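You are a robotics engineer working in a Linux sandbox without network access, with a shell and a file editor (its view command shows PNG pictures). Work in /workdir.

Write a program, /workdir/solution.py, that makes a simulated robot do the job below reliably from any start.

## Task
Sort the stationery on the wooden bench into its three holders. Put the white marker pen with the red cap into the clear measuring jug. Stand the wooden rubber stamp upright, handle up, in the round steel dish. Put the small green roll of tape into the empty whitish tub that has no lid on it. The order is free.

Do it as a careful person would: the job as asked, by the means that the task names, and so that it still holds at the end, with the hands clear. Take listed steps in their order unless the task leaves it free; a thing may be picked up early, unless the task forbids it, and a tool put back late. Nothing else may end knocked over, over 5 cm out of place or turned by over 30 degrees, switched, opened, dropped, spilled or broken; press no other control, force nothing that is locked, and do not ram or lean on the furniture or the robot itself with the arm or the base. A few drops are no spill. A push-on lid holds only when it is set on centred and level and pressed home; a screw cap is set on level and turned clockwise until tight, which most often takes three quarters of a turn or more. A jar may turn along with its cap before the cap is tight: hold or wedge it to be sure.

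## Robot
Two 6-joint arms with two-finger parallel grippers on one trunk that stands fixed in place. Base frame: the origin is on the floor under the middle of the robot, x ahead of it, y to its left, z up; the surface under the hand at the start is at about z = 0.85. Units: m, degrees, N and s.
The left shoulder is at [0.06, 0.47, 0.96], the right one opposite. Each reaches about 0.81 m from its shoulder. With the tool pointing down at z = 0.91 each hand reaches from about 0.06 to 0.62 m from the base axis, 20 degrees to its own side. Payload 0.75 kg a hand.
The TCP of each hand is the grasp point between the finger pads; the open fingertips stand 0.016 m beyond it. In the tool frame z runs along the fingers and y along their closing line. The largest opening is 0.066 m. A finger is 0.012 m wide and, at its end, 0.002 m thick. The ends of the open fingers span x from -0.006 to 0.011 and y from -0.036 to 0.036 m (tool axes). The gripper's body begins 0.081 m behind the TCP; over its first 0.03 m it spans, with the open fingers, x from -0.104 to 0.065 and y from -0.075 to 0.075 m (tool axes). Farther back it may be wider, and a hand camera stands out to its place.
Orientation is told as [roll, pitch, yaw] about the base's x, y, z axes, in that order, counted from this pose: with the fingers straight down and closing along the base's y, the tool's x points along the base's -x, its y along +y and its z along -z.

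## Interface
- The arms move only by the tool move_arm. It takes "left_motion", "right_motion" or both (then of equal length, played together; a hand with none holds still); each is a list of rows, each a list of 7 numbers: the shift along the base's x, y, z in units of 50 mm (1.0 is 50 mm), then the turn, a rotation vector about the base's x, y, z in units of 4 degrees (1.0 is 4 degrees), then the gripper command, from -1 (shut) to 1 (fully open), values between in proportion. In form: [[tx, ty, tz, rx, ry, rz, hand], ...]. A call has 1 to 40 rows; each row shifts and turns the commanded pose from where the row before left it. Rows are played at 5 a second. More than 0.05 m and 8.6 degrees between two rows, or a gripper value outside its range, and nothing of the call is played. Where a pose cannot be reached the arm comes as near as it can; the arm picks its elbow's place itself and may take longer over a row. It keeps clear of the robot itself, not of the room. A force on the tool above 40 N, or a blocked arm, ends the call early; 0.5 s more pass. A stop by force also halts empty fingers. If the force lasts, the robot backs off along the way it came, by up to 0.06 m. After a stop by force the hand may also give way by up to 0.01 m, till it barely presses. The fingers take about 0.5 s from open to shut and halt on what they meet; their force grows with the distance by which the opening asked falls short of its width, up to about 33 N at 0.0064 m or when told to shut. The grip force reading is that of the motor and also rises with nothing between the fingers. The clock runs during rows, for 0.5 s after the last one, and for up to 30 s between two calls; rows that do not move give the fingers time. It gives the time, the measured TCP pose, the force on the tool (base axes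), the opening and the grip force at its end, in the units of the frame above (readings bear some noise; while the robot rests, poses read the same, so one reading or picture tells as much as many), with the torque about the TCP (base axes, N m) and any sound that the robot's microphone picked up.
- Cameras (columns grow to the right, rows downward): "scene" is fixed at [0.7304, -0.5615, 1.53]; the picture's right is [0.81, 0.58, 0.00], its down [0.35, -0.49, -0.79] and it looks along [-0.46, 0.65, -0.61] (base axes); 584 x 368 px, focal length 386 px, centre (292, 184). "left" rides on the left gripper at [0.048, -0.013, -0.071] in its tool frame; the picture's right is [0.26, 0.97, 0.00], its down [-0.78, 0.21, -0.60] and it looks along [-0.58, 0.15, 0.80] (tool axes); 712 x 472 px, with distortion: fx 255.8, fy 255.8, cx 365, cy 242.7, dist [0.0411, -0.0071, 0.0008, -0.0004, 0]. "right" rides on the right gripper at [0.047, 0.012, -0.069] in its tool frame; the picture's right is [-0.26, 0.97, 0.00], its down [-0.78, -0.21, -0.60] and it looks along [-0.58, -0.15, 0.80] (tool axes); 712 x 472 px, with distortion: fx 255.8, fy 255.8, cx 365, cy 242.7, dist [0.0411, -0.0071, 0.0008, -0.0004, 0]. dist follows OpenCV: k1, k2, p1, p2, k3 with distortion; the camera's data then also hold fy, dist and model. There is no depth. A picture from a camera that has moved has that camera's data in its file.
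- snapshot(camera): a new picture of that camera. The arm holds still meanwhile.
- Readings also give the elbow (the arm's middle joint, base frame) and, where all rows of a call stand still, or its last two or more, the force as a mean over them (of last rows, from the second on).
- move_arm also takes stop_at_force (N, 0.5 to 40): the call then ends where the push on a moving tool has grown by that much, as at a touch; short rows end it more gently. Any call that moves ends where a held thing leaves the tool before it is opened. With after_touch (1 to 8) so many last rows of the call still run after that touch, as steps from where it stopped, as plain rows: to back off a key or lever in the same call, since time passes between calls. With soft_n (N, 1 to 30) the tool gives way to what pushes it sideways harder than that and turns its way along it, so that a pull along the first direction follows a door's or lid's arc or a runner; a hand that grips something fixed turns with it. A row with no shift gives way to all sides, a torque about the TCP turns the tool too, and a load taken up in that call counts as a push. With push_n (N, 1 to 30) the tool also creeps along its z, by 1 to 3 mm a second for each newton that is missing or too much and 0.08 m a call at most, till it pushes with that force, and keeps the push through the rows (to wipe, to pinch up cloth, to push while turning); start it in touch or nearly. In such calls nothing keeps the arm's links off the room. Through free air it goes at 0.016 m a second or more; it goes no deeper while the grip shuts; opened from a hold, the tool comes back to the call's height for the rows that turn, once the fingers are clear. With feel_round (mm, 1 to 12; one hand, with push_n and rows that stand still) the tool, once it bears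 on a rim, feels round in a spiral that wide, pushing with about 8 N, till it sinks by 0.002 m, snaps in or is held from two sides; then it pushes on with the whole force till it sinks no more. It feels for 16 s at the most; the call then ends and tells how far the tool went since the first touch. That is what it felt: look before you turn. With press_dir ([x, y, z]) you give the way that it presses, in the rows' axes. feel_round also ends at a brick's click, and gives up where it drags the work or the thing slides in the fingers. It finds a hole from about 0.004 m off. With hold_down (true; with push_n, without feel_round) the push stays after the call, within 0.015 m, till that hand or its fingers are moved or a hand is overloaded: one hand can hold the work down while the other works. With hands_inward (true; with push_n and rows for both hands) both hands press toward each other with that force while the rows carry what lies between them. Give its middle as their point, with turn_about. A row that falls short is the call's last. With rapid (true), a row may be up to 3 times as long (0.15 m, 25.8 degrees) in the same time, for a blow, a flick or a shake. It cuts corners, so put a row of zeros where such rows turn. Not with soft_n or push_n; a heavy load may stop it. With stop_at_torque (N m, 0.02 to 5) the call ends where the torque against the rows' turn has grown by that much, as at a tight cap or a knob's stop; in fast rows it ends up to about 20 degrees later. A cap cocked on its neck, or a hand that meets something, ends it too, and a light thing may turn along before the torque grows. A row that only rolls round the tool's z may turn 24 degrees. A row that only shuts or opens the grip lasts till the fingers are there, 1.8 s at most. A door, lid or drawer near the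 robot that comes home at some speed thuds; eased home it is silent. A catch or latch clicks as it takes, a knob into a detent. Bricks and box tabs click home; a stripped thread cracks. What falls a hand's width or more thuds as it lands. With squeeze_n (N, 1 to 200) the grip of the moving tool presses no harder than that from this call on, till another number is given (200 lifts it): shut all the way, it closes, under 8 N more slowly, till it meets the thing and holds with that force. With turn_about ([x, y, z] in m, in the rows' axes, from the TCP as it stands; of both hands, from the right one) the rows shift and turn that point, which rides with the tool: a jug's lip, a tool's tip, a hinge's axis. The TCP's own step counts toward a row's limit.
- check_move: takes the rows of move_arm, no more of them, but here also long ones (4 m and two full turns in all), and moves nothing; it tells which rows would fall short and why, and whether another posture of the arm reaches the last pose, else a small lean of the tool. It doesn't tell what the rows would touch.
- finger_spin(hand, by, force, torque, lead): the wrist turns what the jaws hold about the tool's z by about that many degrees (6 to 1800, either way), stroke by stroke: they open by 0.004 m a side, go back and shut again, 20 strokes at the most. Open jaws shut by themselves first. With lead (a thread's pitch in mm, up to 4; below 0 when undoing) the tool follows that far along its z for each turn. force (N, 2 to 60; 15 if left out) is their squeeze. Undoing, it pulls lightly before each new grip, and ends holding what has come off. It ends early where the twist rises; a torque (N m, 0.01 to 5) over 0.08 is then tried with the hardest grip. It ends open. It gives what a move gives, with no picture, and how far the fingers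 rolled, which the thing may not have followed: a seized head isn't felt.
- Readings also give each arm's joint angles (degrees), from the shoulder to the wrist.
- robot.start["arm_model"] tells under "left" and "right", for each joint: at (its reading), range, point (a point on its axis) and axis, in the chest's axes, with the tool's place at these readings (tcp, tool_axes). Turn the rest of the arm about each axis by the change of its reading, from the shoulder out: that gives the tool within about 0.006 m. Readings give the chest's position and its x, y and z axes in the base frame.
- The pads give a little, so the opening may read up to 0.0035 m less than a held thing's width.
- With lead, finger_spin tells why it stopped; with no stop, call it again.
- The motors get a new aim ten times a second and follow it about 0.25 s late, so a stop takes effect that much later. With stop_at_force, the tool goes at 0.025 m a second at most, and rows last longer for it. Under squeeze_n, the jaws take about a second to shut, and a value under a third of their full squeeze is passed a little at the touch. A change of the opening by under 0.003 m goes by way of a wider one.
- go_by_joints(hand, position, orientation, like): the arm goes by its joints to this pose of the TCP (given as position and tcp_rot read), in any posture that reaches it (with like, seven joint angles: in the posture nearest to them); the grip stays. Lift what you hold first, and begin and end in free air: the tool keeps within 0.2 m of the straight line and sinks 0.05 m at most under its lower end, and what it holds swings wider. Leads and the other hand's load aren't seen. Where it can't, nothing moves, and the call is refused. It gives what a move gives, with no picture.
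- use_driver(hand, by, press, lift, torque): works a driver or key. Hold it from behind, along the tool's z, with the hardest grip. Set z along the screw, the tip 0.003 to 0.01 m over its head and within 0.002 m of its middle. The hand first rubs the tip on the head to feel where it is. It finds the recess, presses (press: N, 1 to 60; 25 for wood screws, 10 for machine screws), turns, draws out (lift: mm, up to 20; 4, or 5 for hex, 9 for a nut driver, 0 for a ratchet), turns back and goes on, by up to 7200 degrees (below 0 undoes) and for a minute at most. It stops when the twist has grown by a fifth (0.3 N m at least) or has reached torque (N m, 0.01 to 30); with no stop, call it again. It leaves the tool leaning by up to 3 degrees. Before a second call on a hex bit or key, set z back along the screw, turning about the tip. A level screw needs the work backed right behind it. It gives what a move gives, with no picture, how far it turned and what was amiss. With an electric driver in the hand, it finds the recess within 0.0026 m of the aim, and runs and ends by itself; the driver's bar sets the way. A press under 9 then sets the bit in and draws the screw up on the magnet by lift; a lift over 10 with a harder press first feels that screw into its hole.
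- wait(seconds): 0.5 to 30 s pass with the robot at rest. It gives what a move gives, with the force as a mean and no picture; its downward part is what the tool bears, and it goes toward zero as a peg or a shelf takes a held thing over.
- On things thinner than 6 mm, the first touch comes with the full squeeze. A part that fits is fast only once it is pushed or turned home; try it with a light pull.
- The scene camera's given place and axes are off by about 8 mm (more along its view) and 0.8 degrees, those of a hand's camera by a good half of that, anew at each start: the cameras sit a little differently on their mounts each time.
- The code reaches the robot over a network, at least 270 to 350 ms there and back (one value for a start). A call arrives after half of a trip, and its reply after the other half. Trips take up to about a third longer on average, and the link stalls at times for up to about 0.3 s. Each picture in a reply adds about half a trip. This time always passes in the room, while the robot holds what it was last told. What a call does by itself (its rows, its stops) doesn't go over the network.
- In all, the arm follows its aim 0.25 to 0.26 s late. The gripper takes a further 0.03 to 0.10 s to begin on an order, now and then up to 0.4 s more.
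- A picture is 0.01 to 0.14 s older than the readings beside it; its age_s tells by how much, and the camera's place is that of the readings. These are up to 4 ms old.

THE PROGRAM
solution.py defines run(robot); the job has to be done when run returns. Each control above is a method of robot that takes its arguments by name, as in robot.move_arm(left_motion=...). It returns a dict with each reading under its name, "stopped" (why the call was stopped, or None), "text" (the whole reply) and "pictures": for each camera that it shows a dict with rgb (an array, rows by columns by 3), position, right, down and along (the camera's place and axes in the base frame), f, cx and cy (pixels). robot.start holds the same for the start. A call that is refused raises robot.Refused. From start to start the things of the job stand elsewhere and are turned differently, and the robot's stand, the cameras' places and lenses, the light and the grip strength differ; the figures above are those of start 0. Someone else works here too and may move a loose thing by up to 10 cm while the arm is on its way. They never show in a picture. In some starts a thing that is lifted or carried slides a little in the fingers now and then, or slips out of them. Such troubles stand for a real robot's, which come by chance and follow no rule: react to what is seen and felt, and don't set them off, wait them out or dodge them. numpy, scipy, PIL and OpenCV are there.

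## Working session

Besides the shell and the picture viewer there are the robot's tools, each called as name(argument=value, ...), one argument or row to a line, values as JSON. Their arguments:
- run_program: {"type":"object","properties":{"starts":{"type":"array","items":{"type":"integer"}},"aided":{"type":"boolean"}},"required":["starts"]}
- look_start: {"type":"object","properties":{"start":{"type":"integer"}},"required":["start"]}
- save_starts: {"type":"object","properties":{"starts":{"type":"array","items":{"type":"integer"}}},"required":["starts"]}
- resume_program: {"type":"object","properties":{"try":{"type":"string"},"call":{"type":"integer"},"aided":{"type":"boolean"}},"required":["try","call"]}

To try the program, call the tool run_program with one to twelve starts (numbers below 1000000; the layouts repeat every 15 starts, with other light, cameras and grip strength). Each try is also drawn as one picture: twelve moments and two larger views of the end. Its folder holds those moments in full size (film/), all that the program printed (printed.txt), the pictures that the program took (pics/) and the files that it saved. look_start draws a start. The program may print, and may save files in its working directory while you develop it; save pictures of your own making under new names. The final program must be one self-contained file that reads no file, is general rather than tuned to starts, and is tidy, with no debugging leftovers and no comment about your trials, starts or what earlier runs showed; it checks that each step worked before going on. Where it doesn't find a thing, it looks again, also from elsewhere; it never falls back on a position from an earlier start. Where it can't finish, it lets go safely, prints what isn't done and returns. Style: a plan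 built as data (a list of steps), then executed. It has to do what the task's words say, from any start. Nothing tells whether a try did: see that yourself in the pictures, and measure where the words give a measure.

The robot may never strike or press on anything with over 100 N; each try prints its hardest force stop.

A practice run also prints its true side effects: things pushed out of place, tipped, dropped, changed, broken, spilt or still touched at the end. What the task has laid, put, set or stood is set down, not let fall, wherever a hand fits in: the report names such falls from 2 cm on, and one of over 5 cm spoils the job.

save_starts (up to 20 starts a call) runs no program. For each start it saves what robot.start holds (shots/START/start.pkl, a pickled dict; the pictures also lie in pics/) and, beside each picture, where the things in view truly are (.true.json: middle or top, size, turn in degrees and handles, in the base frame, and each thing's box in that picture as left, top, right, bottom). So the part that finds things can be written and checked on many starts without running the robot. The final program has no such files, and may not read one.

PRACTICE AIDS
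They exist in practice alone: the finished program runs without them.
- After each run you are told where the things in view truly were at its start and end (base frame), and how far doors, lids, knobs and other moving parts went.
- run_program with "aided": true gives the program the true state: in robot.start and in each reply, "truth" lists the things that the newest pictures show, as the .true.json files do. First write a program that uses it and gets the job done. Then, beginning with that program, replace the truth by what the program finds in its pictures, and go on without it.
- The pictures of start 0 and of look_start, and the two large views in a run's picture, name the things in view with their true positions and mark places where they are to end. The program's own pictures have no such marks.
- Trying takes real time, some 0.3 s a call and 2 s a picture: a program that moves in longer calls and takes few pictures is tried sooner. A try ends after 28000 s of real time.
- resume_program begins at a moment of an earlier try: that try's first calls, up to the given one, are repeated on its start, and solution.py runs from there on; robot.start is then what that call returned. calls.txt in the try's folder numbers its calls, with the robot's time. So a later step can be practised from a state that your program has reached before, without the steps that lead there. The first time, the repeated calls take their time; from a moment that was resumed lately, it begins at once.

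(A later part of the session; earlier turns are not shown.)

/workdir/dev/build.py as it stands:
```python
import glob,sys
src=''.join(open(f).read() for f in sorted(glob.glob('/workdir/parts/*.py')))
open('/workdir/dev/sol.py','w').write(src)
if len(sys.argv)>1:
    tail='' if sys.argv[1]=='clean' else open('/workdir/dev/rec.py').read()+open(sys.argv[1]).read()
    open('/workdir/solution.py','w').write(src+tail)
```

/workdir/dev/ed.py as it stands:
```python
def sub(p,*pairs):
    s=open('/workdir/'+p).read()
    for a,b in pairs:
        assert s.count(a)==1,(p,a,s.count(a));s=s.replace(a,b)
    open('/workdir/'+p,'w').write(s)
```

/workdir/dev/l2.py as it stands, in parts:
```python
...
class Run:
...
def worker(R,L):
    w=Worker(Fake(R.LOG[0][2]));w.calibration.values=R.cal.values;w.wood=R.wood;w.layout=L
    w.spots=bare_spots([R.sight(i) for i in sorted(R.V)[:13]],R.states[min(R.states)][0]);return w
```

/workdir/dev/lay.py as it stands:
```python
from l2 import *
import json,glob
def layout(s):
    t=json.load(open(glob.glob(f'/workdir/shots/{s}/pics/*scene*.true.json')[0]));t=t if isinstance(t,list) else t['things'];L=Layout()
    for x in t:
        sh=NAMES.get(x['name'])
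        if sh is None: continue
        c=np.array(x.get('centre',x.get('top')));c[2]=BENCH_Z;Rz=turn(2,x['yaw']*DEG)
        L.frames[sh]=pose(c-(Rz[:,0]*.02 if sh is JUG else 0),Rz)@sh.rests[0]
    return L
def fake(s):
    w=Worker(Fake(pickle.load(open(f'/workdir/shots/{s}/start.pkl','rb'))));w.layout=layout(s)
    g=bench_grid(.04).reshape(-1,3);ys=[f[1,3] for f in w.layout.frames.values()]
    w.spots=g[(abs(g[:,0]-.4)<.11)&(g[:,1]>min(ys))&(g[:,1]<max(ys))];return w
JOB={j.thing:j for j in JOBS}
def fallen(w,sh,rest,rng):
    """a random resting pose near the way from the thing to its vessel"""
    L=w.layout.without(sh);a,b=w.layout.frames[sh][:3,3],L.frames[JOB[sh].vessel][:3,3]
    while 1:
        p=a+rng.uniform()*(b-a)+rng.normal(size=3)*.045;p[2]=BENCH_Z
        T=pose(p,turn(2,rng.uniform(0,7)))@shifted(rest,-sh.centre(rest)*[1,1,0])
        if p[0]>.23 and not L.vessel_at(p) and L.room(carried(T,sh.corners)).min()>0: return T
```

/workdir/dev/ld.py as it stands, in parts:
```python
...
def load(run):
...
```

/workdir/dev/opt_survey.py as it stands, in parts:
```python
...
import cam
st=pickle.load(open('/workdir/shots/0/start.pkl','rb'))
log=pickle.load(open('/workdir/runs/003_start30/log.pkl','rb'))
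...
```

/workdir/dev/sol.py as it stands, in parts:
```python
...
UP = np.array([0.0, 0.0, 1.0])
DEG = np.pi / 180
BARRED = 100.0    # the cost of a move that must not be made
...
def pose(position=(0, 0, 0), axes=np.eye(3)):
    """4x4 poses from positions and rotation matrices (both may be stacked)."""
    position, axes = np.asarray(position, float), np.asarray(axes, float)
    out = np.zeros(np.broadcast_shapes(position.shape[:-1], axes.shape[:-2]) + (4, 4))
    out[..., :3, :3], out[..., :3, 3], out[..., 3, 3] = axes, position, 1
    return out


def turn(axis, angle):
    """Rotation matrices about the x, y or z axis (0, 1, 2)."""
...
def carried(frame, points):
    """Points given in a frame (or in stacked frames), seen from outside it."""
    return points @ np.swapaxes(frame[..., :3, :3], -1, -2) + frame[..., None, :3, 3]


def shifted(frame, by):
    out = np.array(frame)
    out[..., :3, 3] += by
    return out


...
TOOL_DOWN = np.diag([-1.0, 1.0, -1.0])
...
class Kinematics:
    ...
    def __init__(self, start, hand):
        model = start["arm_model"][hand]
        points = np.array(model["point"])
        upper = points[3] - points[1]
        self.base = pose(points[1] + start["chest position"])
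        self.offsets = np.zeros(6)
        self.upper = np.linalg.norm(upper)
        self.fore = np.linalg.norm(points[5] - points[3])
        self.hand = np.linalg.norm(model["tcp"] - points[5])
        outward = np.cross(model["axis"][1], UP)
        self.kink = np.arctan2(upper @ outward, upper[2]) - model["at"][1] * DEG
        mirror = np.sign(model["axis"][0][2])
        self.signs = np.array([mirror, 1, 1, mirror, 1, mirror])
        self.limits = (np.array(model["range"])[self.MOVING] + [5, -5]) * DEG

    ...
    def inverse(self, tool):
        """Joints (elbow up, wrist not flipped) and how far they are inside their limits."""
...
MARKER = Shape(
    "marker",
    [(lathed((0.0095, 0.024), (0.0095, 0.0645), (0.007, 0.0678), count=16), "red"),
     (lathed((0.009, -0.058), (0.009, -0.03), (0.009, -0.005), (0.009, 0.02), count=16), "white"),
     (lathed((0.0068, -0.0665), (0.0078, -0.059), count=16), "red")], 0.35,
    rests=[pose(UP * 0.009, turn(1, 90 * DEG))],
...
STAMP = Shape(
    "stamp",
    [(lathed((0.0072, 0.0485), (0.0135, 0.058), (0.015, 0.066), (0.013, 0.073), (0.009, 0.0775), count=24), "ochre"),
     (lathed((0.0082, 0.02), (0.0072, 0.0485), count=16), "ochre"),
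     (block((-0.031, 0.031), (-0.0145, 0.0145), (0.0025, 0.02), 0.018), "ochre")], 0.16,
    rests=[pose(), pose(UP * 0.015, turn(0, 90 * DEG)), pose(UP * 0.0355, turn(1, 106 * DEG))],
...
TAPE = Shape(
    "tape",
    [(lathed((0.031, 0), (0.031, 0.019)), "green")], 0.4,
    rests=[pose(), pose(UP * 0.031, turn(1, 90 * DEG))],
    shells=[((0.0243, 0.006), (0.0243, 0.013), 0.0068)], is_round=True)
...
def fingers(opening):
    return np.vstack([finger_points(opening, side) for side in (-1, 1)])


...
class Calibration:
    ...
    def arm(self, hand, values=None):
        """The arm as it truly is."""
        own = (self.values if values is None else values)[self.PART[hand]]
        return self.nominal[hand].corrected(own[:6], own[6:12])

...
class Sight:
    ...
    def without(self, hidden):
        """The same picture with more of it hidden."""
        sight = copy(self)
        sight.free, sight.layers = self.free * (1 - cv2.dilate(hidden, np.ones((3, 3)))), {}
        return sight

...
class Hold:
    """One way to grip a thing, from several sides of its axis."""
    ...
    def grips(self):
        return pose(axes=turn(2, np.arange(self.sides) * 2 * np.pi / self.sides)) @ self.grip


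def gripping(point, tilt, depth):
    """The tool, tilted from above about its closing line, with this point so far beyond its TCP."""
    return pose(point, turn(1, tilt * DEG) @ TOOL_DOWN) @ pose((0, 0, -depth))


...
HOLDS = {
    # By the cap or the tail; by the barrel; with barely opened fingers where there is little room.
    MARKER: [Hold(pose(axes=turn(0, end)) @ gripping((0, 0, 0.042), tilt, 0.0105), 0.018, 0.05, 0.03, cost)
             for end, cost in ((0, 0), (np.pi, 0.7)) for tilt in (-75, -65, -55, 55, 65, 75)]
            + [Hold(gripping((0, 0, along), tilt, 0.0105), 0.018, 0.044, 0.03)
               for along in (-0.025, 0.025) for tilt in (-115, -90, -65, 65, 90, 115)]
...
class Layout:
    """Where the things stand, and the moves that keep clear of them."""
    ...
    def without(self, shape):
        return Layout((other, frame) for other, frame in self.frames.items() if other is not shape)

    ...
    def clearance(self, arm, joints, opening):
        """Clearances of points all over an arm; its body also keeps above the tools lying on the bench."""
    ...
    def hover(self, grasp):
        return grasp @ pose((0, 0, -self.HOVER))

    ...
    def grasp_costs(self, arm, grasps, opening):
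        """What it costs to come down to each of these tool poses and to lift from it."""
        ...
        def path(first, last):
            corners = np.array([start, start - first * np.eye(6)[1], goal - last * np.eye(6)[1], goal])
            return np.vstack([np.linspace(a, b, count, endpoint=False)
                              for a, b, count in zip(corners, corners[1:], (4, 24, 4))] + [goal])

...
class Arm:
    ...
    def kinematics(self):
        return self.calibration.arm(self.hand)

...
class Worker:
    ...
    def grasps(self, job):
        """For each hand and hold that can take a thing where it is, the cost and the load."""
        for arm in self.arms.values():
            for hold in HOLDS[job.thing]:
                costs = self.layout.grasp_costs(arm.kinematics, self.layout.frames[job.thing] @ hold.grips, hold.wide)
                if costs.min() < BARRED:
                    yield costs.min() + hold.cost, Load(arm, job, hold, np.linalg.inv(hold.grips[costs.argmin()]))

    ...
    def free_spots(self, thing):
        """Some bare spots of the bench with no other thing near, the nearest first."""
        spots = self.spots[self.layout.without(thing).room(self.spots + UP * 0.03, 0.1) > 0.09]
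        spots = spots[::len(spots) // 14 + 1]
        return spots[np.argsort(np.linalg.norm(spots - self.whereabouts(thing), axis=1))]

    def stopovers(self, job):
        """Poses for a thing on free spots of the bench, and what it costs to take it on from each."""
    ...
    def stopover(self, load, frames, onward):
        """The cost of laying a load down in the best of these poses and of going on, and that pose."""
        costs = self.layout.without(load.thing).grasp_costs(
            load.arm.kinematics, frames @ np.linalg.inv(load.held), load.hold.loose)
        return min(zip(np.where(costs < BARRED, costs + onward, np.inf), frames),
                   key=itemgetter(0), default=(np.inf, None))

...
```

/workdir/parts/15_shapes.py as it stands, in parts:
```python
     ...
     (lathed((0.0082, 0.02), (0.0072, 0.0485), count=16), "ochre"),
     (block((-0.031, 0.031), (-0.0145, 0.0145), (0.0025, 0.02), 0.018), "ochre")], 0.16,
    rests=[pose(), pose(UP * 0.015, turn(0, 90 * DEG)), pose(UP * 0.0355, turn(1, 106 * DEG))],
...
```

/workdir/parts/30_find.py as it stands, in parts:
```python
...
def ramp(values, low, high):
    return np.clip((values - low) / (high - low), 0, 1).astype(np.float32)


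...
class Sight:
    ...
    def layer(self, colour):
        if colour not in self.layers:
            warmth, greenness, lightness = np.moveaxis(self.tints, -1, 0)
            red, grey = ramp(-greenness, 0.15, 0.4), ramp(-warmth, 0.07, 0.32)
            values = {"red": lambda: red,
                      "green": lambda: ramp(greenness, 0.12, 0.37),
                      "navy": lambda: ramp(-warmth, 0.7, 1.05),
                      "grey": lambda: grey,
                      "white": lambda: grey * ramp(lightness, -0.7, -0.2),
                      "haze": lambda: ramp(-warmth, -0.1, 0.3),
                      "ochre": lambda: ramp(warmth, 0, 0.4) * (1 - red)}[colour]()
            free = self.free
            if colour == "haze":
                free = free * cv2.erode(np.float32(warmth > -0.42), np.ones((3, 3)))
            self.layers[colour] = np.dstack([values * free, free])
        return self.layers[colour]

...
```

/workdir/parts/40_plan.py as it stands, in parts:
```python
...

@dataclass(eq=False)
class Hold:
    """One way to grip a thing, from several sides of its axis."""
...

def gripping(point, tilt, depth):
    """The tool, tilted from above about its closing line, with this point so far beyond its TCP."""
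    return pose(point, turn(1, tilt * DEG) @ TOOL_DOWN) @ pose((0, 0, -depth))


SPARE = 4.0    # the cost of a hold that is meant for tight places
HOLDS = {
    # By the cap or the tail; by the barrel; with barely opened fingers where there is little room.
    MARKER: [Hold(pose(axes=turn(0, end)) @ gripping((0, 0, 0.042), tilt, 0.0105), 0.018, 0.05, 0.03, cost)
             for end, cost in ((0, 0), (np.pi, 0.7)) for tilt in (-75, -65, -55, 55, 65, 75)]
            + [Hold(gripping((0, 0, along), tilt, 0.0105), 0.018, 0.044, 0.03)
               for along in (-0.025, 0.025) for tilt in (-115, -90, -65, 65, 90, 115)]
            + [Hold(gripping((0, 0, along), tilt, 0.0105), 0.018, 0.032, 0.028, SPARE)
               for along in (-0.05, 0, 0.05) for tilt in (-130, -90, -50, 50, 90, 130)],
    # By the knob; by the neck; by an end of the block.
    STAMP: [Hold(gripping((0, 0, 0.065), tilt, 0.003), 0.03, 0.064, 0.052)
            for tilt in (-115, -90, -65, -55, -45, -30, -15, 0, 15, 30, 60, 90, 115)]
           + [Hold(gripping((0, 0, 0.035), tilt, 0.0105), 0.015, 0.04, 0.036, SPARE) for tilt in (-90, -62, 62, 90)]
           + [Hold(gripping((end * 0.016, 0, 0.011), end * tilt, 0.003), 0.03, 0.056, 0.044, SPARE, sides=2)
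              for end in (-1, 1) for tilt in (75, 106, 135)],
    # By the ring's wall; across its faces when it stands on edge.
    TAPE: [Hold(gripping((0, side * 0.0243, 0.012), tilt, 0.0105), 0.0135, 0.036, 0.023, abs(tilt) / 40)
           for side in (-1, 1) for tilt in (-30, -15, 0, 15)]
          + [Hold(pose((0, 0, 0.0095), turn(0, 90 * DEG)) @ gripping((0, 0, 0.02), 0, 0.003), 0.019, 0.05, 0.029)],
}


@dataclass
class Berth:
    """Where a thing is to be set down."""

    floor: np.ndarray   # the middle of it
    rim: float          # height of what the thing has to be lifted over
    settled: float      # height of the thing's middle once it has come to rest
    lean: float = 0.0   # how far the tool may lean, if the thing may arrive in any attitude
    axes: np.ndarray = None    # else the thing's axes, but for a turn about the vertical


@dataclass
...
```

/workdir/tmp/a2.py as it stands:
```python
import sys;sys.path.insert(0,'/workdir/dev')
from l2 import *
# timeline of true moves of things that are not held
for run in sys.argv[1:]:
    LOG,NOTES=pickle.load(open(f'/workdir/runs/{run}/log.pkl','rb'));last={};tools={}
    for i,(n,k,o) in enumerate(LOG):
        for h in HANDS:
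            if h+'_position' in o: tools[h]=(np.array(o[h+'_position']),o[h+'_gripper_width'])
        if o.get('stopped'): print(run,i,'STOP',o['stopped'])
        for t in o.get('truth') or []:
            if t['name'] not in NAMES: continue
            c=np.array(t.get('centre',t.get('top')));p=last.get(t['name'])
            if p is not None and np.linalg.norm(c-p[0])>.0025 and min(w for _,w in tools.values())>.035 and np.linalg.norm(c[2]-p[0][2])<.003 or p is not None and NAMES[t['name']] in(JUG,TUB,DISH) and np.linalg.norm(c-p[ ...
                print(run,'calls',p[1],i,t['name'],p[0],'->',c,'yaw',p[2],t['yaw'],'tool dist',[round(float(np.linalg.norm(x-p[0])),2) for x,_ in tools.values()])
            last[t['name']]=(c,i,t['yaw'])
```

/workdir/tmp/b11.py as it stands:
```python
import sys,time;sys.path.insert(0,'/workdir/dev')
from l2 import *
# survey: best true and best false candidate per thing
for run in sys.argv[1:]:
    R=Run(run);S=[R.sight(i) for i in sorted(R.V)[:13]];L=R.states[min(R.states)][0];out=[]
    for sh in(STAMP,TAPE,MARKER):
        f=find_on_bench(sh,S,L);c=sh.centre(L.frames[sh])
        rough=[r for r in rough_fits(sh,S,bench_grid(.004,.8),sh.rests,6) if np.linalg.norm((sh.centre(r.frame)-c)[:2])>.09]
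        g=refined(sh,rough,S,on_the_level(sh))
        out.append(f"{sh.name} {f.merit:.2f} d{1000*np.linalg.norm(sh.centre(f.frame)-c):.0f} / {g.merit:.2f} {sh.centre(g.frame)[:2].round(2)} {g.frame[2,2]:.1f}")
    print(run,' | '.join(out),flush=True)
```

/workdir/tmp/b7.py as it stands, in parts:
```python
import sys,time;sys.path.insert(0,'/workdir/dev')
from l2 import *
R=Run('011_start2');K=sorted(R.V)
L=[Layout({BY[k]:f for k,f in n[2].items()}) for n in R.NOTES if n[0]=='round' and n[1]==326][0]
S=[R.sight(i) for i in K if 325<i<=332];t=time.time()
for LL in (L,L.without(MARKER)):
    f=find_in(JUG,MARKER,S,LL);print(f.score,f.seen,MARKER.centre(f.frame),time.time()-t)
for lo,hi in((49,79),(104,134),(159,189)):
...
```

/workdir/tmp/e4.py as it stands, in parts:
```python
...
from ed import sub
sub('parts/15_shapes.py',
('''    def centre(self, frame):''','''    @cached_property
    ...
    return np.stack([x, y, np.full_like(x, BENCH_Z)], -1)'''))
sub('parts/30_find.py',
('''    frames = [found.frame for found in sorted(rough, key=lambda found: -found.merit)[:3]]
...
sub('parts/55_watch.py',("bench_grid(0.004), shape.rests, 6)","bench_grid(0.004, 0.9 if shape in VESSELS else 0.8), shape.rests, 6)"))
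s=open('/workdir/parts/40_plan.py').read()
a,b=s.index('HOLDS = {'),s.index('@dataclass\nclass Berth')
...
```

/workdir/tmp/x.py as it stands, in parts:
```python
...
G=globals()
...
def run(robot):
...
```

View /workdir/tmp/m.png

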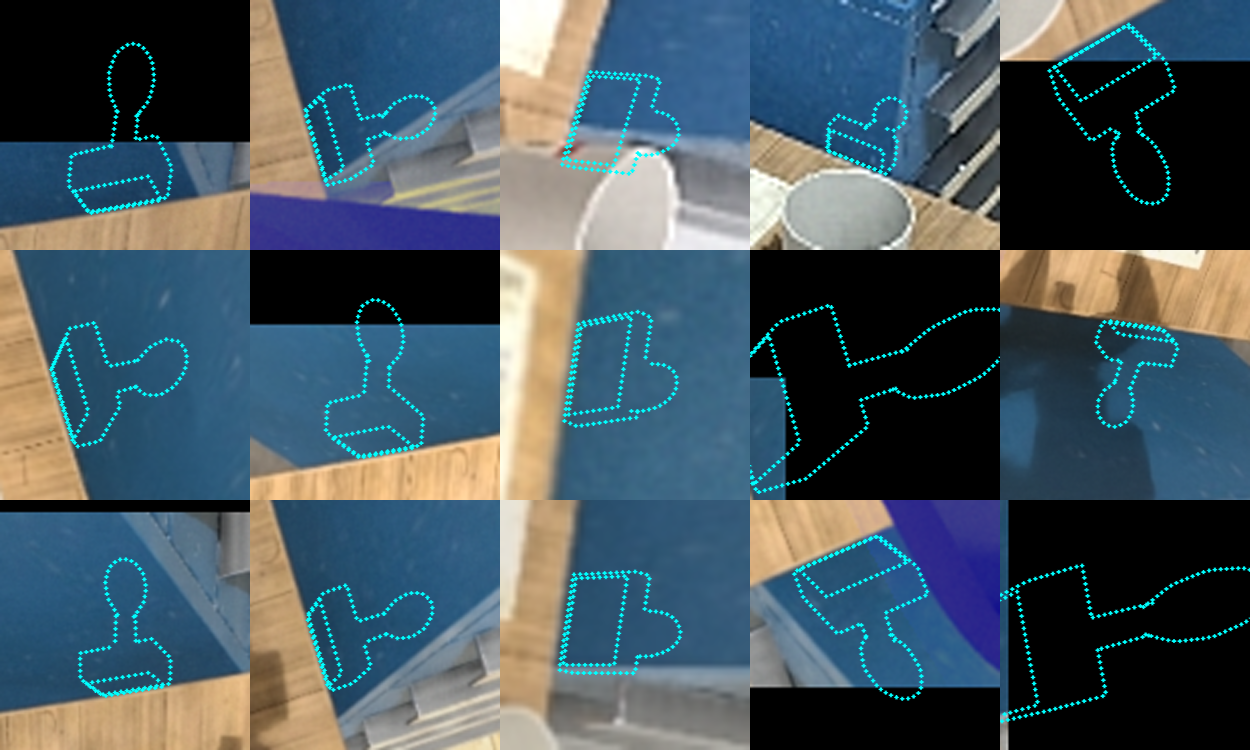

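```bash
cd /workdir && export OMP_NUM_THREADS=1 OPENBLAS_NUM_THREADS=1 && python3 - <<'E'
import sys;sys.path.insert(0,'/workdir/dev')
from ed import sub
sub('parts/30_find.py',('''"navy": lambda: ramp(-warmth, 0.7, 1.05),''','''"navy": lambda: ramp(-warmth, 0.65, 1) * ramp(-greenness, -0.02, 0.1),'''),
('''{"red": lambda: red,''','''{"red": lambda: red * ramp(warmth, -0.8, -0.5),'''))
E
python3 dev/build.py && python3 tmp/b7.py | cut -c1-200 | sed 's/np.float64//g'; (python3 tmp/b11.py 009_start{5,8,9,10} 011_start2 > tmp/o1 & python3 tmp/b11.py 009_start{11,12,13,14} 008_start3 > tmp/o2; wait); cat tmp/o1 tmp/o2
```

```text
0.3582949781232786 4.0 [0.496 0.187 0.909] 0.6717865467071533
0.3582949781232786 4.0 [0.496 0.187 0.909] 1.3052959442138672
13 0.26009256297381195 8.3475 [0.449 0.11  0.874] [ 0.269  0.923 -0.276] 3.239245653152466
[((0.25), [0.45, 0.11, 0.87]), ((0.25), [0.45, 0.11, 0.87]), ((0.11), [0.91, 0.24, 0.89]), ((0.1), [0.91, 0.26, 0.89]), ((0.08), [0.79, -0.13, 0.86]),
13 0.28138830119149916 6.497202 [0.448 0.111 0.874] [ 0.28   0.92  -0.276] 3.0889580249786377
[((0.28), [0.45, 0.11, 0.87]), ((0.28), [0.45, 0.11, 0.87]), ((0.12), [0.85, -0.24, 0.86]), ((0.12), [0.85, -0.28, 0.86]), ((0.11), [0.85, -0.25, 0.86
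13 0.28864535724837725 7.4537063 [0.449 0.111 0.874] [ 0.284  0.918 -0.276] 3.134328603744507
[((0.28), [0.45, 0.11, 0.87]), ((0.15), [0.85, -0.23, 0.86]), ((0.12), [0.95, 0.49, 0.86]), ((0.11), [0.9, 0.2, 0.89]), ((0.09), [0.94, 0.02, 0.86]), 
009_start5 stamp 0.27 d0 / 0.15 [ 0.86 -0.23] 0.0 | tape 0.62 d0 / 0.12 [ 0.85 -0.1 ] 1.0 | marker 0.54 d0 / 0.09 [0.18 0.32] 0.0
009_start8 stamp 0.38 d0 / 0.07 [ 0.8  -0.21] -0.3 | tape 0.75 d0 / 0.12 [ 0.84 -0.14] 0.0 | marker 0.57 d0 / 0.06 [0.74 0.09] 0.0
009_start9 stamp 0.36 d0 / 0.09 [ 0.8  -0.18] 0.0 | tape 0.68 d0 / 0.11 [ 0.81 -0.16] 0.0 | marker 0.61 d0 / 0.06 [0.74 0.06] 0.0
009_start10 stamp 0.26 d0 / 0.08 [ 0.79 -0.15] 0.0 | tape 0.70 d0 / 0.11 [ 0.83 -0.1 ] 1.0 | marker 0.60 d0 / 0.04 [ 0.46 -0.27] 0.0
011_start2 stamp 0.28 d0 / 0.11 [0.76 0.19] 1.0 | tape 0.59 d0 / 0.12 [ 0.83 -0.1 ] 1.0 | marker 0.66 d0 / 0.06 [ 0.48 -0.13] 0.0
009_start11 stamp 0.32 d0 / 0.08 [ 0.8  -0.18] 0.0 | tape 0.65 d0 / 0.10 [ 0.83 -0.16] 0.0 | marker 0.57 d0 / 0.07 [0.74 0.07] 0.0
009_start12 stamp 0.35 d0 / 0.09 [0.63 0.53] 0.0 | tape 0.63 d0 / 0.02 [ 0.53 -0.32] 1.0 | marker 0.61 d0 / 0.16 [0.74 0.56] 0.0
009_start13 stamp 0.29 d0 / 0.05 [ 0.43 -0.46] 0.0 | tape 0.55 d0 / 0.05 [ 0.59 -0.52] 0.0 | marker 0.57 d0 / 0.10 [0.25 0.39] 0.0
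009_start14 stamp 0.32 d0 / 0.07 [0.26 0.46] 1.0 | tape 0.58 d0 / 0.12 [ 0.85 -0.11] 1.0 | marker 0.57 d0 / 0.08 [0.18 0.31] 0.0
008_start3 stamp 0.36 d0 / 0.18 [ 0.85 -0.23] 0.0 | tape 0.72 d0 / 0.14 [ 0.84 -0.09] 1.0 | marker 0.71 d0 / 0.08 [0.17 0.3 ] 0.0
```

```bash
cd /workdir && python3 - <<'E'
import sys,pickle;sys.path.insert(0,'/workdir/dev')
from ed import sub
sub('parts/15_shapes.py',('''0.018), "ochre")], 0.16,''','''0.018), "ochre")], 0.2,'''))
st=pickle.load(open('shots/0/start.pkl','rb'));import json,numpy as np
am=json.loads(json.dumps(st['arm_model'],default=lambda a:np.asarray(a).tolist()))
open('dev/am.py','w').write(f"_AM={am!r}\n_run4=run\ndef run(robot):\n    robot.start.setdefault('arm_model',_AM);_run4(robot)\n")
E
cat dev/x4.py dev/am.py > tmp/x.py && python3 dev/build.py tmp/x.py; sed -n 45,52p runs/011_start2/calls.txt | cut -c1-120
```

```text
45 116.7 s snapshot
46 123.1 s move_arm
47 124.7 s move_arm
48 126.1 s move_arm
49 128.3 s move_arm
50 136.8 s move_arm
51 145.6 s move_arm
52 148.5 s move_arm
```

resume_program(
  try="011_start2",
  call=49,
  aided=true,
)

```text
start 2: the program ran to its end; ended at 1055 s after 353 calls; force stops 0; side effects: stamp tipped; picture: runs/012_start2/film.png
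truly, at the start (base frame, m): marker pen middle [0.285, 0.151, 0.859], turned -155.0 degrees; sample jug middle [0.515, 0.19, 0.922], turned 0.0 degrees; tested stamp middle [0.441, -0.024, 0.889], turned 56.0 degrees; parts dish top [0.568, 0.024, 0.864], turned 87.0 degrees; insulating tape middle [0.264, -0.105, 0.859], turned 114.0 degrees; returns tub middle [0.516, -0.14, 0.9], turned -170.0 degrees; parts scale tare button middle [0.564, 0.455, 0.869], slid to -0.0 (shut 0.0, open 0.002)
truly, at the end (base frame, m): marker pen middle [0.504, 0.187, 0.909], turned -93.0 degrees; sample jug middle [0.515, 0.19, 0.922], turned 0.0 degrees; tested stamp middle [0.452, 0.11, 0.875], turned -108.0 degrees; parts dish top [0.568, 0.024, 0.864], turned 87.0 degrees; insulating tape middle [0.521, -0.134, 0.863], turned -129.0 degrees; returns tub middle [0.516, -0.14, 0.9], turned -170.0 degrees
truly, parts that move: parts scale tare button slides from 0 (shut) to 2 (open) mm: -0 at the start, -0 to -0 on the way, -0 at the end; degreaser spray trigger turns from 0 (shut) to 20 (open) degrees: -0 at the start, -0 to -0 on the way, -0 at the end
sort the stamp into the dish failed: no hand can take the stamp into the dish
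sort the stamp into the dish failed: no hand can take the stamp into the dish
sort the stamp into the dish failed: no hand can take the stamp into the dish
sort the stamp into the dish failed: no hand can take the stamp into the dish
sort the stamp into the dish failed: no hand can take the stamp into the dish
sort the stamp into the dish failed: no hand can take the stamp into the dish
Not done: the stamp into the dish
Done: the tape into the tub
Done: the marker into the jug
```

```bash
cd /workdir && export OMP_NUM_THREADS=1 OPENBLAS_NUM_THREADS=1 && head -14 runs/012_start2/trace.txt | cut -c1-150; cat > tmp/b13.py <<'E'
import sys,time;sys.path.insert(0,'/workdir/dev')
from lay import *
R=Run('012_start2');L=R.states[min(R.states)][0];w=worker(R,L);job=JOB[STAMP];print(len(w.spots),len(w.free_spots(STAMP)))
g=sorted(w.grasps(job),key=lambda x:x[0]);print([(round(c,1),l.arm.hand,HOLDS[STAMP].index(l.hold)) for c,l in g])
for a in w.arms.values():
    for i,h in enumerate(HOLDS[STAMP]):
        c=L.grasp_costs(a.kinematics,L.frames[STAMP]@h.grips,h.wide);k=c.argmin();G=L.frames[STAMP]@h.grips[k]
        j,room=a.kinematics.inverse(G);cl=L.clearance(a.kinematics,j,h.wide);n=len(fingers(h.wide))
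        if i>12: print(a.hand,i,round(c[k],1),'room',round(float(room),2),'z',G[:3,2],'tips',cl[:n].min().round(4),'body',cl[n:].min().round(4))
fr,on=w.stopovers(job);print(on.min(),[w.stopover(l,fr,on)[0] for c,l in g])
E
python3 tmp/b13.py
```

```text
  locate tub 0.54 seen 9.2 [513, -141, 850] err [-3, -1, 0] tilt 0
  locate dish 0.60 seen 9.4 [564, 23, 850] err [-4, -1, 0] tilt None
  locate jug 0.27 seen 6.6 [497, 189, 850] err [2, -1, 0] tilt 0
  locate tape 0.59 seen 7.5 [261, -105, 850] err [-3, 0, 0] tilt 0
  locate marker 0.65 seen 6.7 [284, 150, 859] err [-2, -1, 0] tilt 0
  locate stamp 0.28 seen 7.6 [438, 74, 886] err [-2, 1, -1] tilt 106
  spots 25
[31 212s] choose TROUBLE no hand can take the stamp into the dish
[31 212s] sort TROUBLE no hand can take the stamp into the dish
[31 212s] RECOVER
[32 228s] opening 0.066 0.066 0.0
[33 229s] opening 0.066 0.066 0.1
  locate tub 0.52 seen 9.1 [513, -141, 850] err [-3, -1, 0] tilt 0
  locate dish 0.55 seen 10.0 [565, 23, 850] err [-3, -1, 0] tilt None
25 8
[]
left 13 100.7 room 0.26 z [ 0.942 -0.227  0.249] tips -0.1693 body -0.0714
left 14 100.7 room 0.29 z [ 0.554 -0.779 -0.295] tips -0.0251 body -0.013
left 15 100.9 room 0.29 z [ 0.554 -0.779 -0.295] tips -0.0251 body -0.0113
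left 16 100.7 room 0.53 z [ 0.898 -0.362 -0.249] tips -0.0328 body -0.0131
left 17 134.8 room 0.53 z [-0.157 -0.491 -0.857] tips -0.0001 body -0.0065
left 18 117.7 room 0.41 z [ 0. -0. -1.] tips 0.011 body -0.0056
left 19 220.1 room -0.06 z [ 0.148  0.462 -0.875] tips 0.0116 body 0.0204
left 20 132.4 room 0.53 z [-0.157 -0.491 -0.857] tips -0.0001 body -0.0063
left 21 117.5 room 0.41 z [ 0. -0. -1.] tips 0.011 body -0.0054
left 22 220.0 room -0.06 z [ 0.148  0.462 -0.875] tips 0.0116 body 0.0174
right 13 553.0 room -1.32 z [ 0.867 -0.133  0.481] tips -0.1647 body -0.104
right 14 3497.5 room -3.64 z [ 0.628 -0.547  0.554] tips -0.0681 body -0.0942
right 15 3497.8 room -3.64 z [ 0.628 -0.547  0.554] tips -0.0681 body -0.0942
right 16 553.3 room -1.32 z [ 0.867 -0.133  0.481] tips -0.1647 body -0.104
right 17 2241.8 room -2.76 z [0.005 0.017 1.   ] tips -0.0355 body -0.1813
right 18 328.9 room -0.67 z [0.162 0.505 0.848] tips -0.195 body -0.1918
right 19 108.7 room 0.11 z [ 0.148  0.462 -0.875] tips 0.0116 body 0.0204
right 20 2242.0 room -2.76 z [0.005 0.017 1.   ] tips -0.0355 body -0.1813
right 21 329.1 room -0.67 z [0.162 0.505 0.848] tips -0.195 body -0.1918
right 22 108.9 room 0.11 z [ 0.148  0.462 -0.875] tips 0.0116 body 0.0174
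0.3572750098628518 []
```

```bash
cd /workdir && export OMP_NUM_THREADS=1 OPENBLAS_NUM_THREADS=1 && cat > tmp/b14.py <<'E'
import sys,time;sys.path.insert(0,'/workdir/dev')
from lay import *
rng=np.random.default_rng(0)
def H(p,ts,d,w,o,**k): return [Hold(gripping(p,t,d),w,o,o,**k) for t in ts]
def pm(ts): return [s*t for t in ts for s in(-1,1)]
sets={STAMP:dict(old=HOLDS[STAMP],
  byfine=[Hold(gripping((s*.016,0,.011),s*t,.003),.03,.056,.044,sides=2) for s in(-1,1) for t in(50,62,90,98,113,120,128,145,155)],
  neckfine=H((0,0,.035),pm((52,75,102,112)),.0105,.015,.034),
  knobn=H((0,0,.065),pm((20,40,55,70,85,100,115,130)),.008,.03,.044),
  bz=[Hold(pose((x,0,.01),turn(0,e*DEG))@gripping((0,0,.002),t,.003),.02,.036,.032,sides=2) for x in(-.021,.021) for e in(-90,90) for t in(-45,-30,-15,0,15,30,45)],
  bzend=[Hold(pose((0,0,.01),turn(2,90*DEG)@turn(0,e*DEG))@gripping((0,0,.02),t,.003),.02,.036,.032,sides=2) for e in(-90,90) for t in(-45,-30,-15,0,15,30,45)]),
 MARKER:dict(old=HOLDS[MARKER],fine=[h for a in(-.05,0,.05) for h in H((0,0,a),pm((40,60,70,80,100,110,120,140)),.0105,.018,.03)],
   ends=[h for a in(-.056,.06) for h in H((0,0,a),pm((30,40,50,60,70,80,90,100,110,120,130,140,150)),.0105,.018,.028)]),
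 TAPE:dict(old=HOLDS[TAPE],edge=[Hold(pose((0,0,.0095),turn(0,90*DEG))@gripping((0,0,.02),t,.003),.019,.036,.029) for t in(-40,-20,0,20,40)],
   flip=[Hold(pose((0,0,.0095),turn(0,-90*DEG))@gripping((0,0,.02),t,.003),.019,.036,.029) for t in(-40,-20,0,20,40)])}
W=[fake(s) for s in range(15)]
for sh,ri in [[(STAMP,1),(TAPE,1),(TAPE,0)],[(STAMP,2),(MARKER,0)]][int(sys.argv[1])]:
    rest=sh.rests[ri];res=[]
    for w in W:
        for k in range(6):
            while 1:
                T=fallen(w,sh,rest,rng)
                if w.layout.without(sh).room(carried(T,sh.corners)).min()<.008: break
            L=Layout({**w.layout.frames,sh:T})
            res.append([min(L.grasp_costs(a.kinematics,T@h.grips,h.wide).min() for a in w.arms.values() for h in HH) for HH in sets[sh].values()])
    res=np.array(res);print(sh.name,ri,{k:(round(float((res[:,i]<BARRED).mean()),2),round(float((res[:,[0,i]].min(1)<BARRED).mean()),2)) for i,k in enumerate(sets[sh])},'all',(res.min(1)<BARRED).mean().round(2),flush=True)
E
(timeout 550 python3 tmp/b14.py 0 > tmp/o1 & timeout 550 python3 tmp/b14.py 1 > tmp/o2; wait); cat tmp/o1 tmp/o2
```

```text
stamp 1 {'old': (0.67, 0.67), 'byfine': (0.0, 0.67), 'neckfine': (0.6, 0.71), 'knobn': (0.46, 0.7), 'bz': (0.58, 0.79), 'bzend': (0.0, 0.67)} all 0.82
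tape 1 {'old': (0.69, 0.69), 'edge': (0.77, 0.82), 'flip': (0.76, 0.82)} all 0.83
tape 0 {'old': (0.91, 0.91), 'edge': (0.0, 0.91), 'flip': (0.0, 0.91)} all 0.91
stamp 2 {'old': (0.7, 0.7), 'byfine': (0.54, 0.74), 'neckfine': (0.47, 0.71), 'knobn': (0.4, 0.71), 'bz': (0.43, 0.77), 'bzend': (0.0, 0.7)} all 0.81
marker 0 {'old': (0.7, 0.7), 'fine': (0.69, 0.73), 'ends': (0.77, 0.77)} all 0.77
```

```bash
cd /workdir && export OMP_NUM_THREADS=1 OPENBLAS_NUM_THREADS=1 && python3 tmp/a2.py $(cd runs; ls -d 008* 009* 010* 011* 012*) 2>&1 | grep -v STOP | cut -c1-170
```

```text
008_start1 calls 70 71 insulating tape [ 0.339 -0.124  0.859] -> [ 0.428 -0.113  0.859] yaw -155.0 -159.0 tool dist [0.7, 0.03]
008_start3 calls 63 64 returns tub [ 0.436 -0.156  0.9  ] -> [ 0.361 -0.166  0.903] yaw -121.0 -119.0 tool dist [0.72, 0.22]
008_start3 calls 64 65 returns tub [ 0.361 -0.166  0.903] -> [ 0.362 -0.163  0.9  ] yaw -119.0 -116.0 tool dist [0.72, 0.15]
008_start5 calls 114 115 marker pen [0.242 0.043 0.859] -> [ 0.283 -0.026  0.86 ] yaw -124.0 -115.0 tool dist [0.11, 0.65]
008_start5 calls 115 116 marker pen [ 0.283 -0.026  0.86 ] -> [ 0.29  -0.038  0.86 ] yaw -115.0 -113.0 tool dist [0.16, 0.58]
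008_start6 calls 56 57 sample jug [0.599 0.529 0.922] -> [0.579 0.515 0.922] yaw -167.0 -167.0 tool dist [0.17, 1.08]
008_start6 calls 57 58 sample jug [0.579 0.515 0.922] -> [0.545 0.49  0.922] yaw -167.0 -167.0 tool dist [0.17, 1.06]
008_start6 calls 58 59 sample jug [0.545 0.49  0.922] -> [0.537 0.484 0.922] yaw -167.0 -167.0 tool dist [0.21, 1.03]
009_start10 calls 68 69 insulating tape [ 0.266 -0.236  0.859] -> [ 0.248 -0.304  0.859] yaw 80.0 77.0 tool dist [0.81, 0.03]
009_start11 calls 97 98 marker pen [0.348 0.095 0.859] -> [0.323 0.115 0.859] yaw -90.0 -90.0 tool dist [0.11, 0.68]
009_start11 calls 98 99 marker pen [0.323 0.115 0.859] -> [0.299 0.131 0.858] yaw -90.0 -91.0 tool dist [0.1, 0.7]
009_start12 calls 175 176 marker pen [0.365 0.329 0.859] -> [0.36  0.232 0.86 ] yaw -30.0 -41.0 tool dist [0.05, 0.88]
009_start14 calls 100 101 marker pen [0.275 0.107 0.859] -> [0.313 0.155 0.859] yaw 67.0 65.0 tool dist [0.11, 0.69]
009_start14 calls 101 102 marker pen [0.313 0.155 0.859] -> [0.322 0.167 0.859] yaw 65.0 65.0 tool dist [0.08, 0.73]
009_start7 calls 65 66 insulating tape [ 0.314 -0.125  0.859] -> [ 0.29  -0.119  0.86 ] yaw 111.0 109.0 tool dist [0.71, 0.09]
009_start7 calls 66 67 insulating tape [ 0.29  -0.119  0.86 ] -> [ 0.26  -0.111  0.859] yaw 109.0 108.0 tool dist [0.7, 0.08]
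010_start12 calls 63 64 sample jug [0.569 0.338 0.922] -> [0.532 0.257 0.922] yaw -15.0 -17.0 tool dist [0.39, 0.89]
011_start2 calls 191 192 insulating tape [ 0.264 -0.105  0.859] -> [ 0.305 -0.132  0.859] yaw 114.0 113.0 tool dist [0.69, 0.09]
011_start2 calls 192 193 insulating tape [ 0.305 -0.132  0.859] -> [ 0.342 -0.154  0.859] yaw 113.0 113.0 tool dist [0.71, 0.11]
012_start2 calls 142 143 insulating tape [ 0.264 -0.105  0.859] -> [ 0.299 -0.128  0.86 ] yaw 114.0 113.0 tool dist [0.69, 0.09]
012_start2 calls 143 144 insulating tape [ 0.299 -0.128  0.86 ] -> [ 0.342 -0.154  0.859] yaw 113.0 113.0 tool dist [0.71, 0.11]
```

```bash
cd /workdir && export OMP_NUM_THREADS=1 OPENBLAS_NUM_THREADS=1 && python3 - <<'E'
s=open('/workdir/parts/40_plan.py').read()
a,b=s.index('def gripping'),s.index('@dataclass\nclass Berth')
s=s[:a]+'''def gripping(point, tilt, depth):
    """The tool, tilted from above about its closing line, with this point so far beyond its TCP."""
    return pose(point, turn(1, tilt * DEG) @ TOOL_DOWN) @ pose((0, 0, -depth))


def either_way(*values):
    return [sign * value for sign in (-1, 1) for value in values]


SPARE = 8.0    # the cost of a hold that is meant for tight places
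HOLDS = {
    # By the cap or the tail; by the barrel; anywhere, with the fingers barely opened.
    MARKER: [Hold(pose(axes=turn(0, end)) @ gripping((0, 0, 0.042), tilt, 0.0105), 0.018, 0.05, 0.03, cost)
             for end, cost in ((0, 0), (np.pi, 0.7)) for tilt in either_way(55, 65, 75)]
            + [Hold(gripping((0, 0, along), tilt, 0.0105), 0.018, 0.044, 0.03)
               for along in either_way(0.025) for tilt in either_way(65, 90, 115)]
            + [Hold(gripping((0, 0, along), tilt, 0.0105), 0.018, 0.03, 0.028, SPARE)
               for along in (-0.052, 0, 0.056) for tilt in either_way(35, 52, 70, 90, 110, 128, 145)],
    # By the knob; by the neck; by an end of the block, across its width or its height.
    STAMP: [Hold(gripping((0, 0, 0.065), tilt, 0.003), 0.03, 0.064, 0.052)
            for tilt in (-115, -90, -65, -55, -45, -30, -15, 0, 15, 30, 60, 90, 115)]
           + [Hold(gripping((0, 0, 0.035), tilt, 0.0105), 0.015, 0.036, 0.036, SPARE)
              for tilt in either_way(62, 76, 90, 105)]
           + [Hold(gripping((end * 0.016, 0, 0.011), end * tilt, 0.003), 0.03, 0.052, 0.044, SPARE, sides=2)
              for end in (-1, 1) for tilt in (75, 90, 105, 120, 135)]
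           + [Hold(pose((end, 0, 0.01), turn(0, side * DEG)) @ gripping((0, 0, 0.002), tilt, 0.003),
                   0.02, 0.036, 0.032, SPARE, sides=2)
              for end in either_way(0.021) for side in either_way(90) for tilt in range(-40, 41, 20)],
    # By the ring's wall; across its faces when it stands on edge.
    TAPE: [Hold(gripping((0, side, 0.012), tilt, 0.0105), 0.0135, 0.036, 0.023, abs(tilt) / 40)
           for side in either_way(0.0243) for tilt in (-30, -15, 0, 15)]
          + [Hold(pose((0, 0, 0.0095), turn(0, side * DEG)) @ gripping((0, 0, 0.02), tilt, 0.003),
                  0.019, 0.04, 0.029, abs(tilt) / 5)
             for side in either_way(90) for tilt in range(-40, 41, 20)],
}


'''+s[b:]
open('/workdir/parts/40_plan.py','w').write(s)
E
python3 dev/build.py; python3 tmp/b13.py | grep -v "^left\|^right" | sed 's/np.float64//g'; cat dev/x4.py dev/am.py > tmp/x.py && python3 dev/build.py tmp/x.py
```

```text
25 8
[]
0.3572750098628518 []
```

```bash
cd /workdir && export OMP_NUM_THREADS=1 OPENBLAS_NUM_THREADS=1 && cat > tmp/b15.py <<'E'
import sys,time;sys.path.insert(0,'/workdir/dev')
from lay import *
R=Run('012_start2');L=R.states[min(R.states)][0];w=worker(R,L);n=len(fingers(.052))
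for a in w.arms.values():
  for e in(-1,1):
    for t in range(100,150,5):
      for G in L.frames[STAMP]@Hold(gripping((e*.016,0,.011),e*t,.003),.03,.052,.044,sides=2).grips:
        if G[2,2]>-.3: continue
        j,room=a.kinematics.inverse(np.stack([G,G@pose((0,0,-.03)),L.hover(G),shifted(G,UP*.05)]));cl=L.clearance(a.kinematics,j,.052)
        print(a.hand,e,t,room.round(2),'jump',np.degrees(abs(j-j[0]).max()).round(),'tips',cl[:,:n].min().round(4),'body',cl[:,n:].min().round(4),np.degrees(j[0]).round())
E
python3 tmp/b15.py
```

```text
left -1 100 [0.45 0.47 0.49 0.47] jump 12.0 tips 0.0092 body -0.0064 [ 43.  39.  61.   4.  76. 111.]
left -1 105 [0.41 0.43 0.42 0.43] jump 13.0 tips 0.0091 body -0.0063 [ 45.  41.  57.  -1.  80. 114.]
left -1 110 [0.37 0.38 0.23 0.39] jump 15.0 tips 0.009 body -0.0057 [ 47.  44.  54.  -6.  84. 116.]
left -1 115 [0.33 0.32 0.03 0.25] jump 20.0 tips 0.009 body -0.0046 [ 48.  46.  49. -10.  88. 118.]
left -1 120 [ 0.28  0.16 -0.17  0.11] jump 33.0 tips 0.0091 body -0.001 [ 50.  49.  44. -14.  93. 119.]
left -1 125 [ 0.22 -0.01 -0.37 -0.03] jump 28.0 tips 0.0093 body 0.005 [ 51.  52.  39. -18.  98. 119.]
left -1 130 [ 0.08 -0.17 -0.56 -0.16] jump 21.0 tips 0.0094 body 0.0125 [ 53.  57.  32. -22. 104. 119.]
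left -1 135 [-0.06 -0.34 -0.76 -0.29] jump 11.0 tips 0.003 body 0.0204 [ 54.  63.  22. -27. 110. 117.]
left -1 140 [-0.2  -0.5  -0.95 -0.42] jump 5.0 tips -0.0046 body 0.0193 [ 55.  69.  11. -33. 117. 114.]
left -1 145 [-0.34 -0.66 -1.13 -0.54] jump 5.0 tips -0.0101 body 0.0163 [ 56.  70.  11. -37. 119. 113.]
left 1 100 [0.45 0.47 0.49 0.47] jump 12.0 tips 0.0092 body -0.0061 [ 43.  39.  61.   4.  76. -69.]
left 1 105 [0.41 0.43 0.42 0.43] jump 13.0 tips 0.0091 body -0.0061 [ 45.  41.  57.  -1.  80. -66.]
left 1 110 [0.37 0.38 0.23 0.39] jump 15.0 tips 0.009 body -0.0044 [ 47.  44.  54.  -6.  84. -64.]
left 1 115 [0.33 0.32 0.03 0.25] jump 20.0 tips 0.009 body -0.0045 [ 48.  46.  49. -10.  88. -62.]
left 1 120 [ 0.28  0.16 -0.17  0.11] jump 33.0 tips 0.0091 body 0.0022 [ 50.  49.  44. -14.  93. -61.]
left 1 125 [ 0.22 -0.01 -0.37 -0.03] jump 28.0 tips 0.0093 body 0.0093 [ 51.  52.  39. -18.  98. -61.]
left 1 130 [ 0.08 -0.17 -0.56 -0.16] jump 21.0 tips 0.0094 body 0.0167 [ 53.  57.  32. -22. 104. -61.]
left 1 135 [-0.06 -0.34 -0.76 -0.29] jump 11.0 tips 0.003 body 0.0174 [ 54.  63.  22. -27. 110. -63.]
left 1 140 [-0.2  -0.5  -0.95 -0.42] jump 5.0 tips -0.0046 body 0.0128 [ 55.  69.  11. -33. 117. -66.]
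left 1 145 [-0.34 -0.66 -1.13 -0.54] jump 5.0 tips -0.0101 body 0.0082 [ 56.  70.  11. -37. 119. -67.]
right -1 100 [-2.37 -2.59 -2.93 -2.64] jump 5.0 tips 0.03 body 0.0179 [ 56.  67.  11.  -2. 106. -12.]
right -1 105 [-1.99 -2.16 -2.42 -2.26] jump 5.0 tips 0.03 body 0.0093 [ 56.  67.  11.  -0. 102. -12.]
right -1 110 [-1.62 -1.73 -1.92 -1.89] jump 6.0 tips 0.03 body 0.0015 [ 55.  67.  11.   1.  97. -12.]
right -1 115 [-1.25 -1.3  -1.42 -1.52] jump 6.0 tips 0.0233 body -0.0055 [ 55.  67.  11.   3.  93. -12.]
right -1 120 [-0.89 -0.89 -0.94 -1.15] jump 6.0 tips 0.0099 body -0.0008 [ 54.  67.  11.   4.  88. -13.]
right -1 125 [-0.54 -0.49 -0.47 -0.79] jump 6.0 tips 0.0031 body 0.0078 [ 54.  67.  11.   6.  83. -13.]
right -1 130 [-0.21 -0.11 -0.02 -0.45] jump 15.0 tips 0.0076 body 0.0136 [ 53.  67.  11.   8.  78. -14.]
right -1 135 [ 0.11  0.26  0.37 -0.12] jump 22.0 tips 0.0097 body 0.0204 [ 53.  56.  34.  11.  62. -17.]
right -1 140 [0.25 0.35 0.46 0.2 ] jump 12.0 tips 0.0099 body 0.0196 [ 52.  51.  46.  14.  51. -21.]
right -1 145 [0.31 0.41 0.53 0.34] jump 13.0 tips 0.01 body 0.0169 [ 52.  47.  54.  19.  42. -26.]
right 1 100 [-2.37 -2.59 -2.93 -2.64] jump 5.0 tips 0.03 body 0.0264 [ 56.  67.  11.  -2. 106. 168.]
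right 1 105 [-1.99 -2.16 -2.42 -2.26] jump 5.0 tips 0.03 body 0.0293 [ 56.  67.  11.  -0. 102. 168.]
right 1 110 [-1.62 -1.73 -1.92 -1.89] jump 6.0 tips 0.03 body 0.03 [ 55.  67.  11.   1.  97. 168.]
right 1 115 [-1.25 -1.3  -1.42 -1.52] jump 6.0 tips 0.0233 body 0.03 [ 55.  67.  11.   3.  93. 168.]
right 1 120 [-0.89 -0.89 -0.94 -1.15] jump 6.0 tips 0.0099 body 0.0273 [ 54.  67.  11.   4.  88. 167.]
right 1 125 [-0.54 -0.49 -0.47 -0.79] jump 6.0 tips 0.0031 body 0.0244 [ 54.  67.  11.   6.  83. 167.]
right 1 130 [-0.21 -0.11 -0.02 -0.45] jump 15.0 tips 0.0076 body 0.021 [ 53.  67.  11.   8.  78. 166.]
right 1 135 [ 0.11  0.14  0.15 -0.12] jump 22.0 tips 0.0097 body 0.0174 [ 53.  56.  34.  11.  62. 163.]
right 1 140 [0.19 0.2  0.22 0.14] jump 12.0 tips 0.0099 body 0.0131 [ 52.  51.  46.  14.  51. 159.]
right 1 145 [0.27 0.29 0.31 0.21] jump 13.0 tips 0.01 body 0.0088 [ 52.  47.  54.  19.  42. 154.]
```

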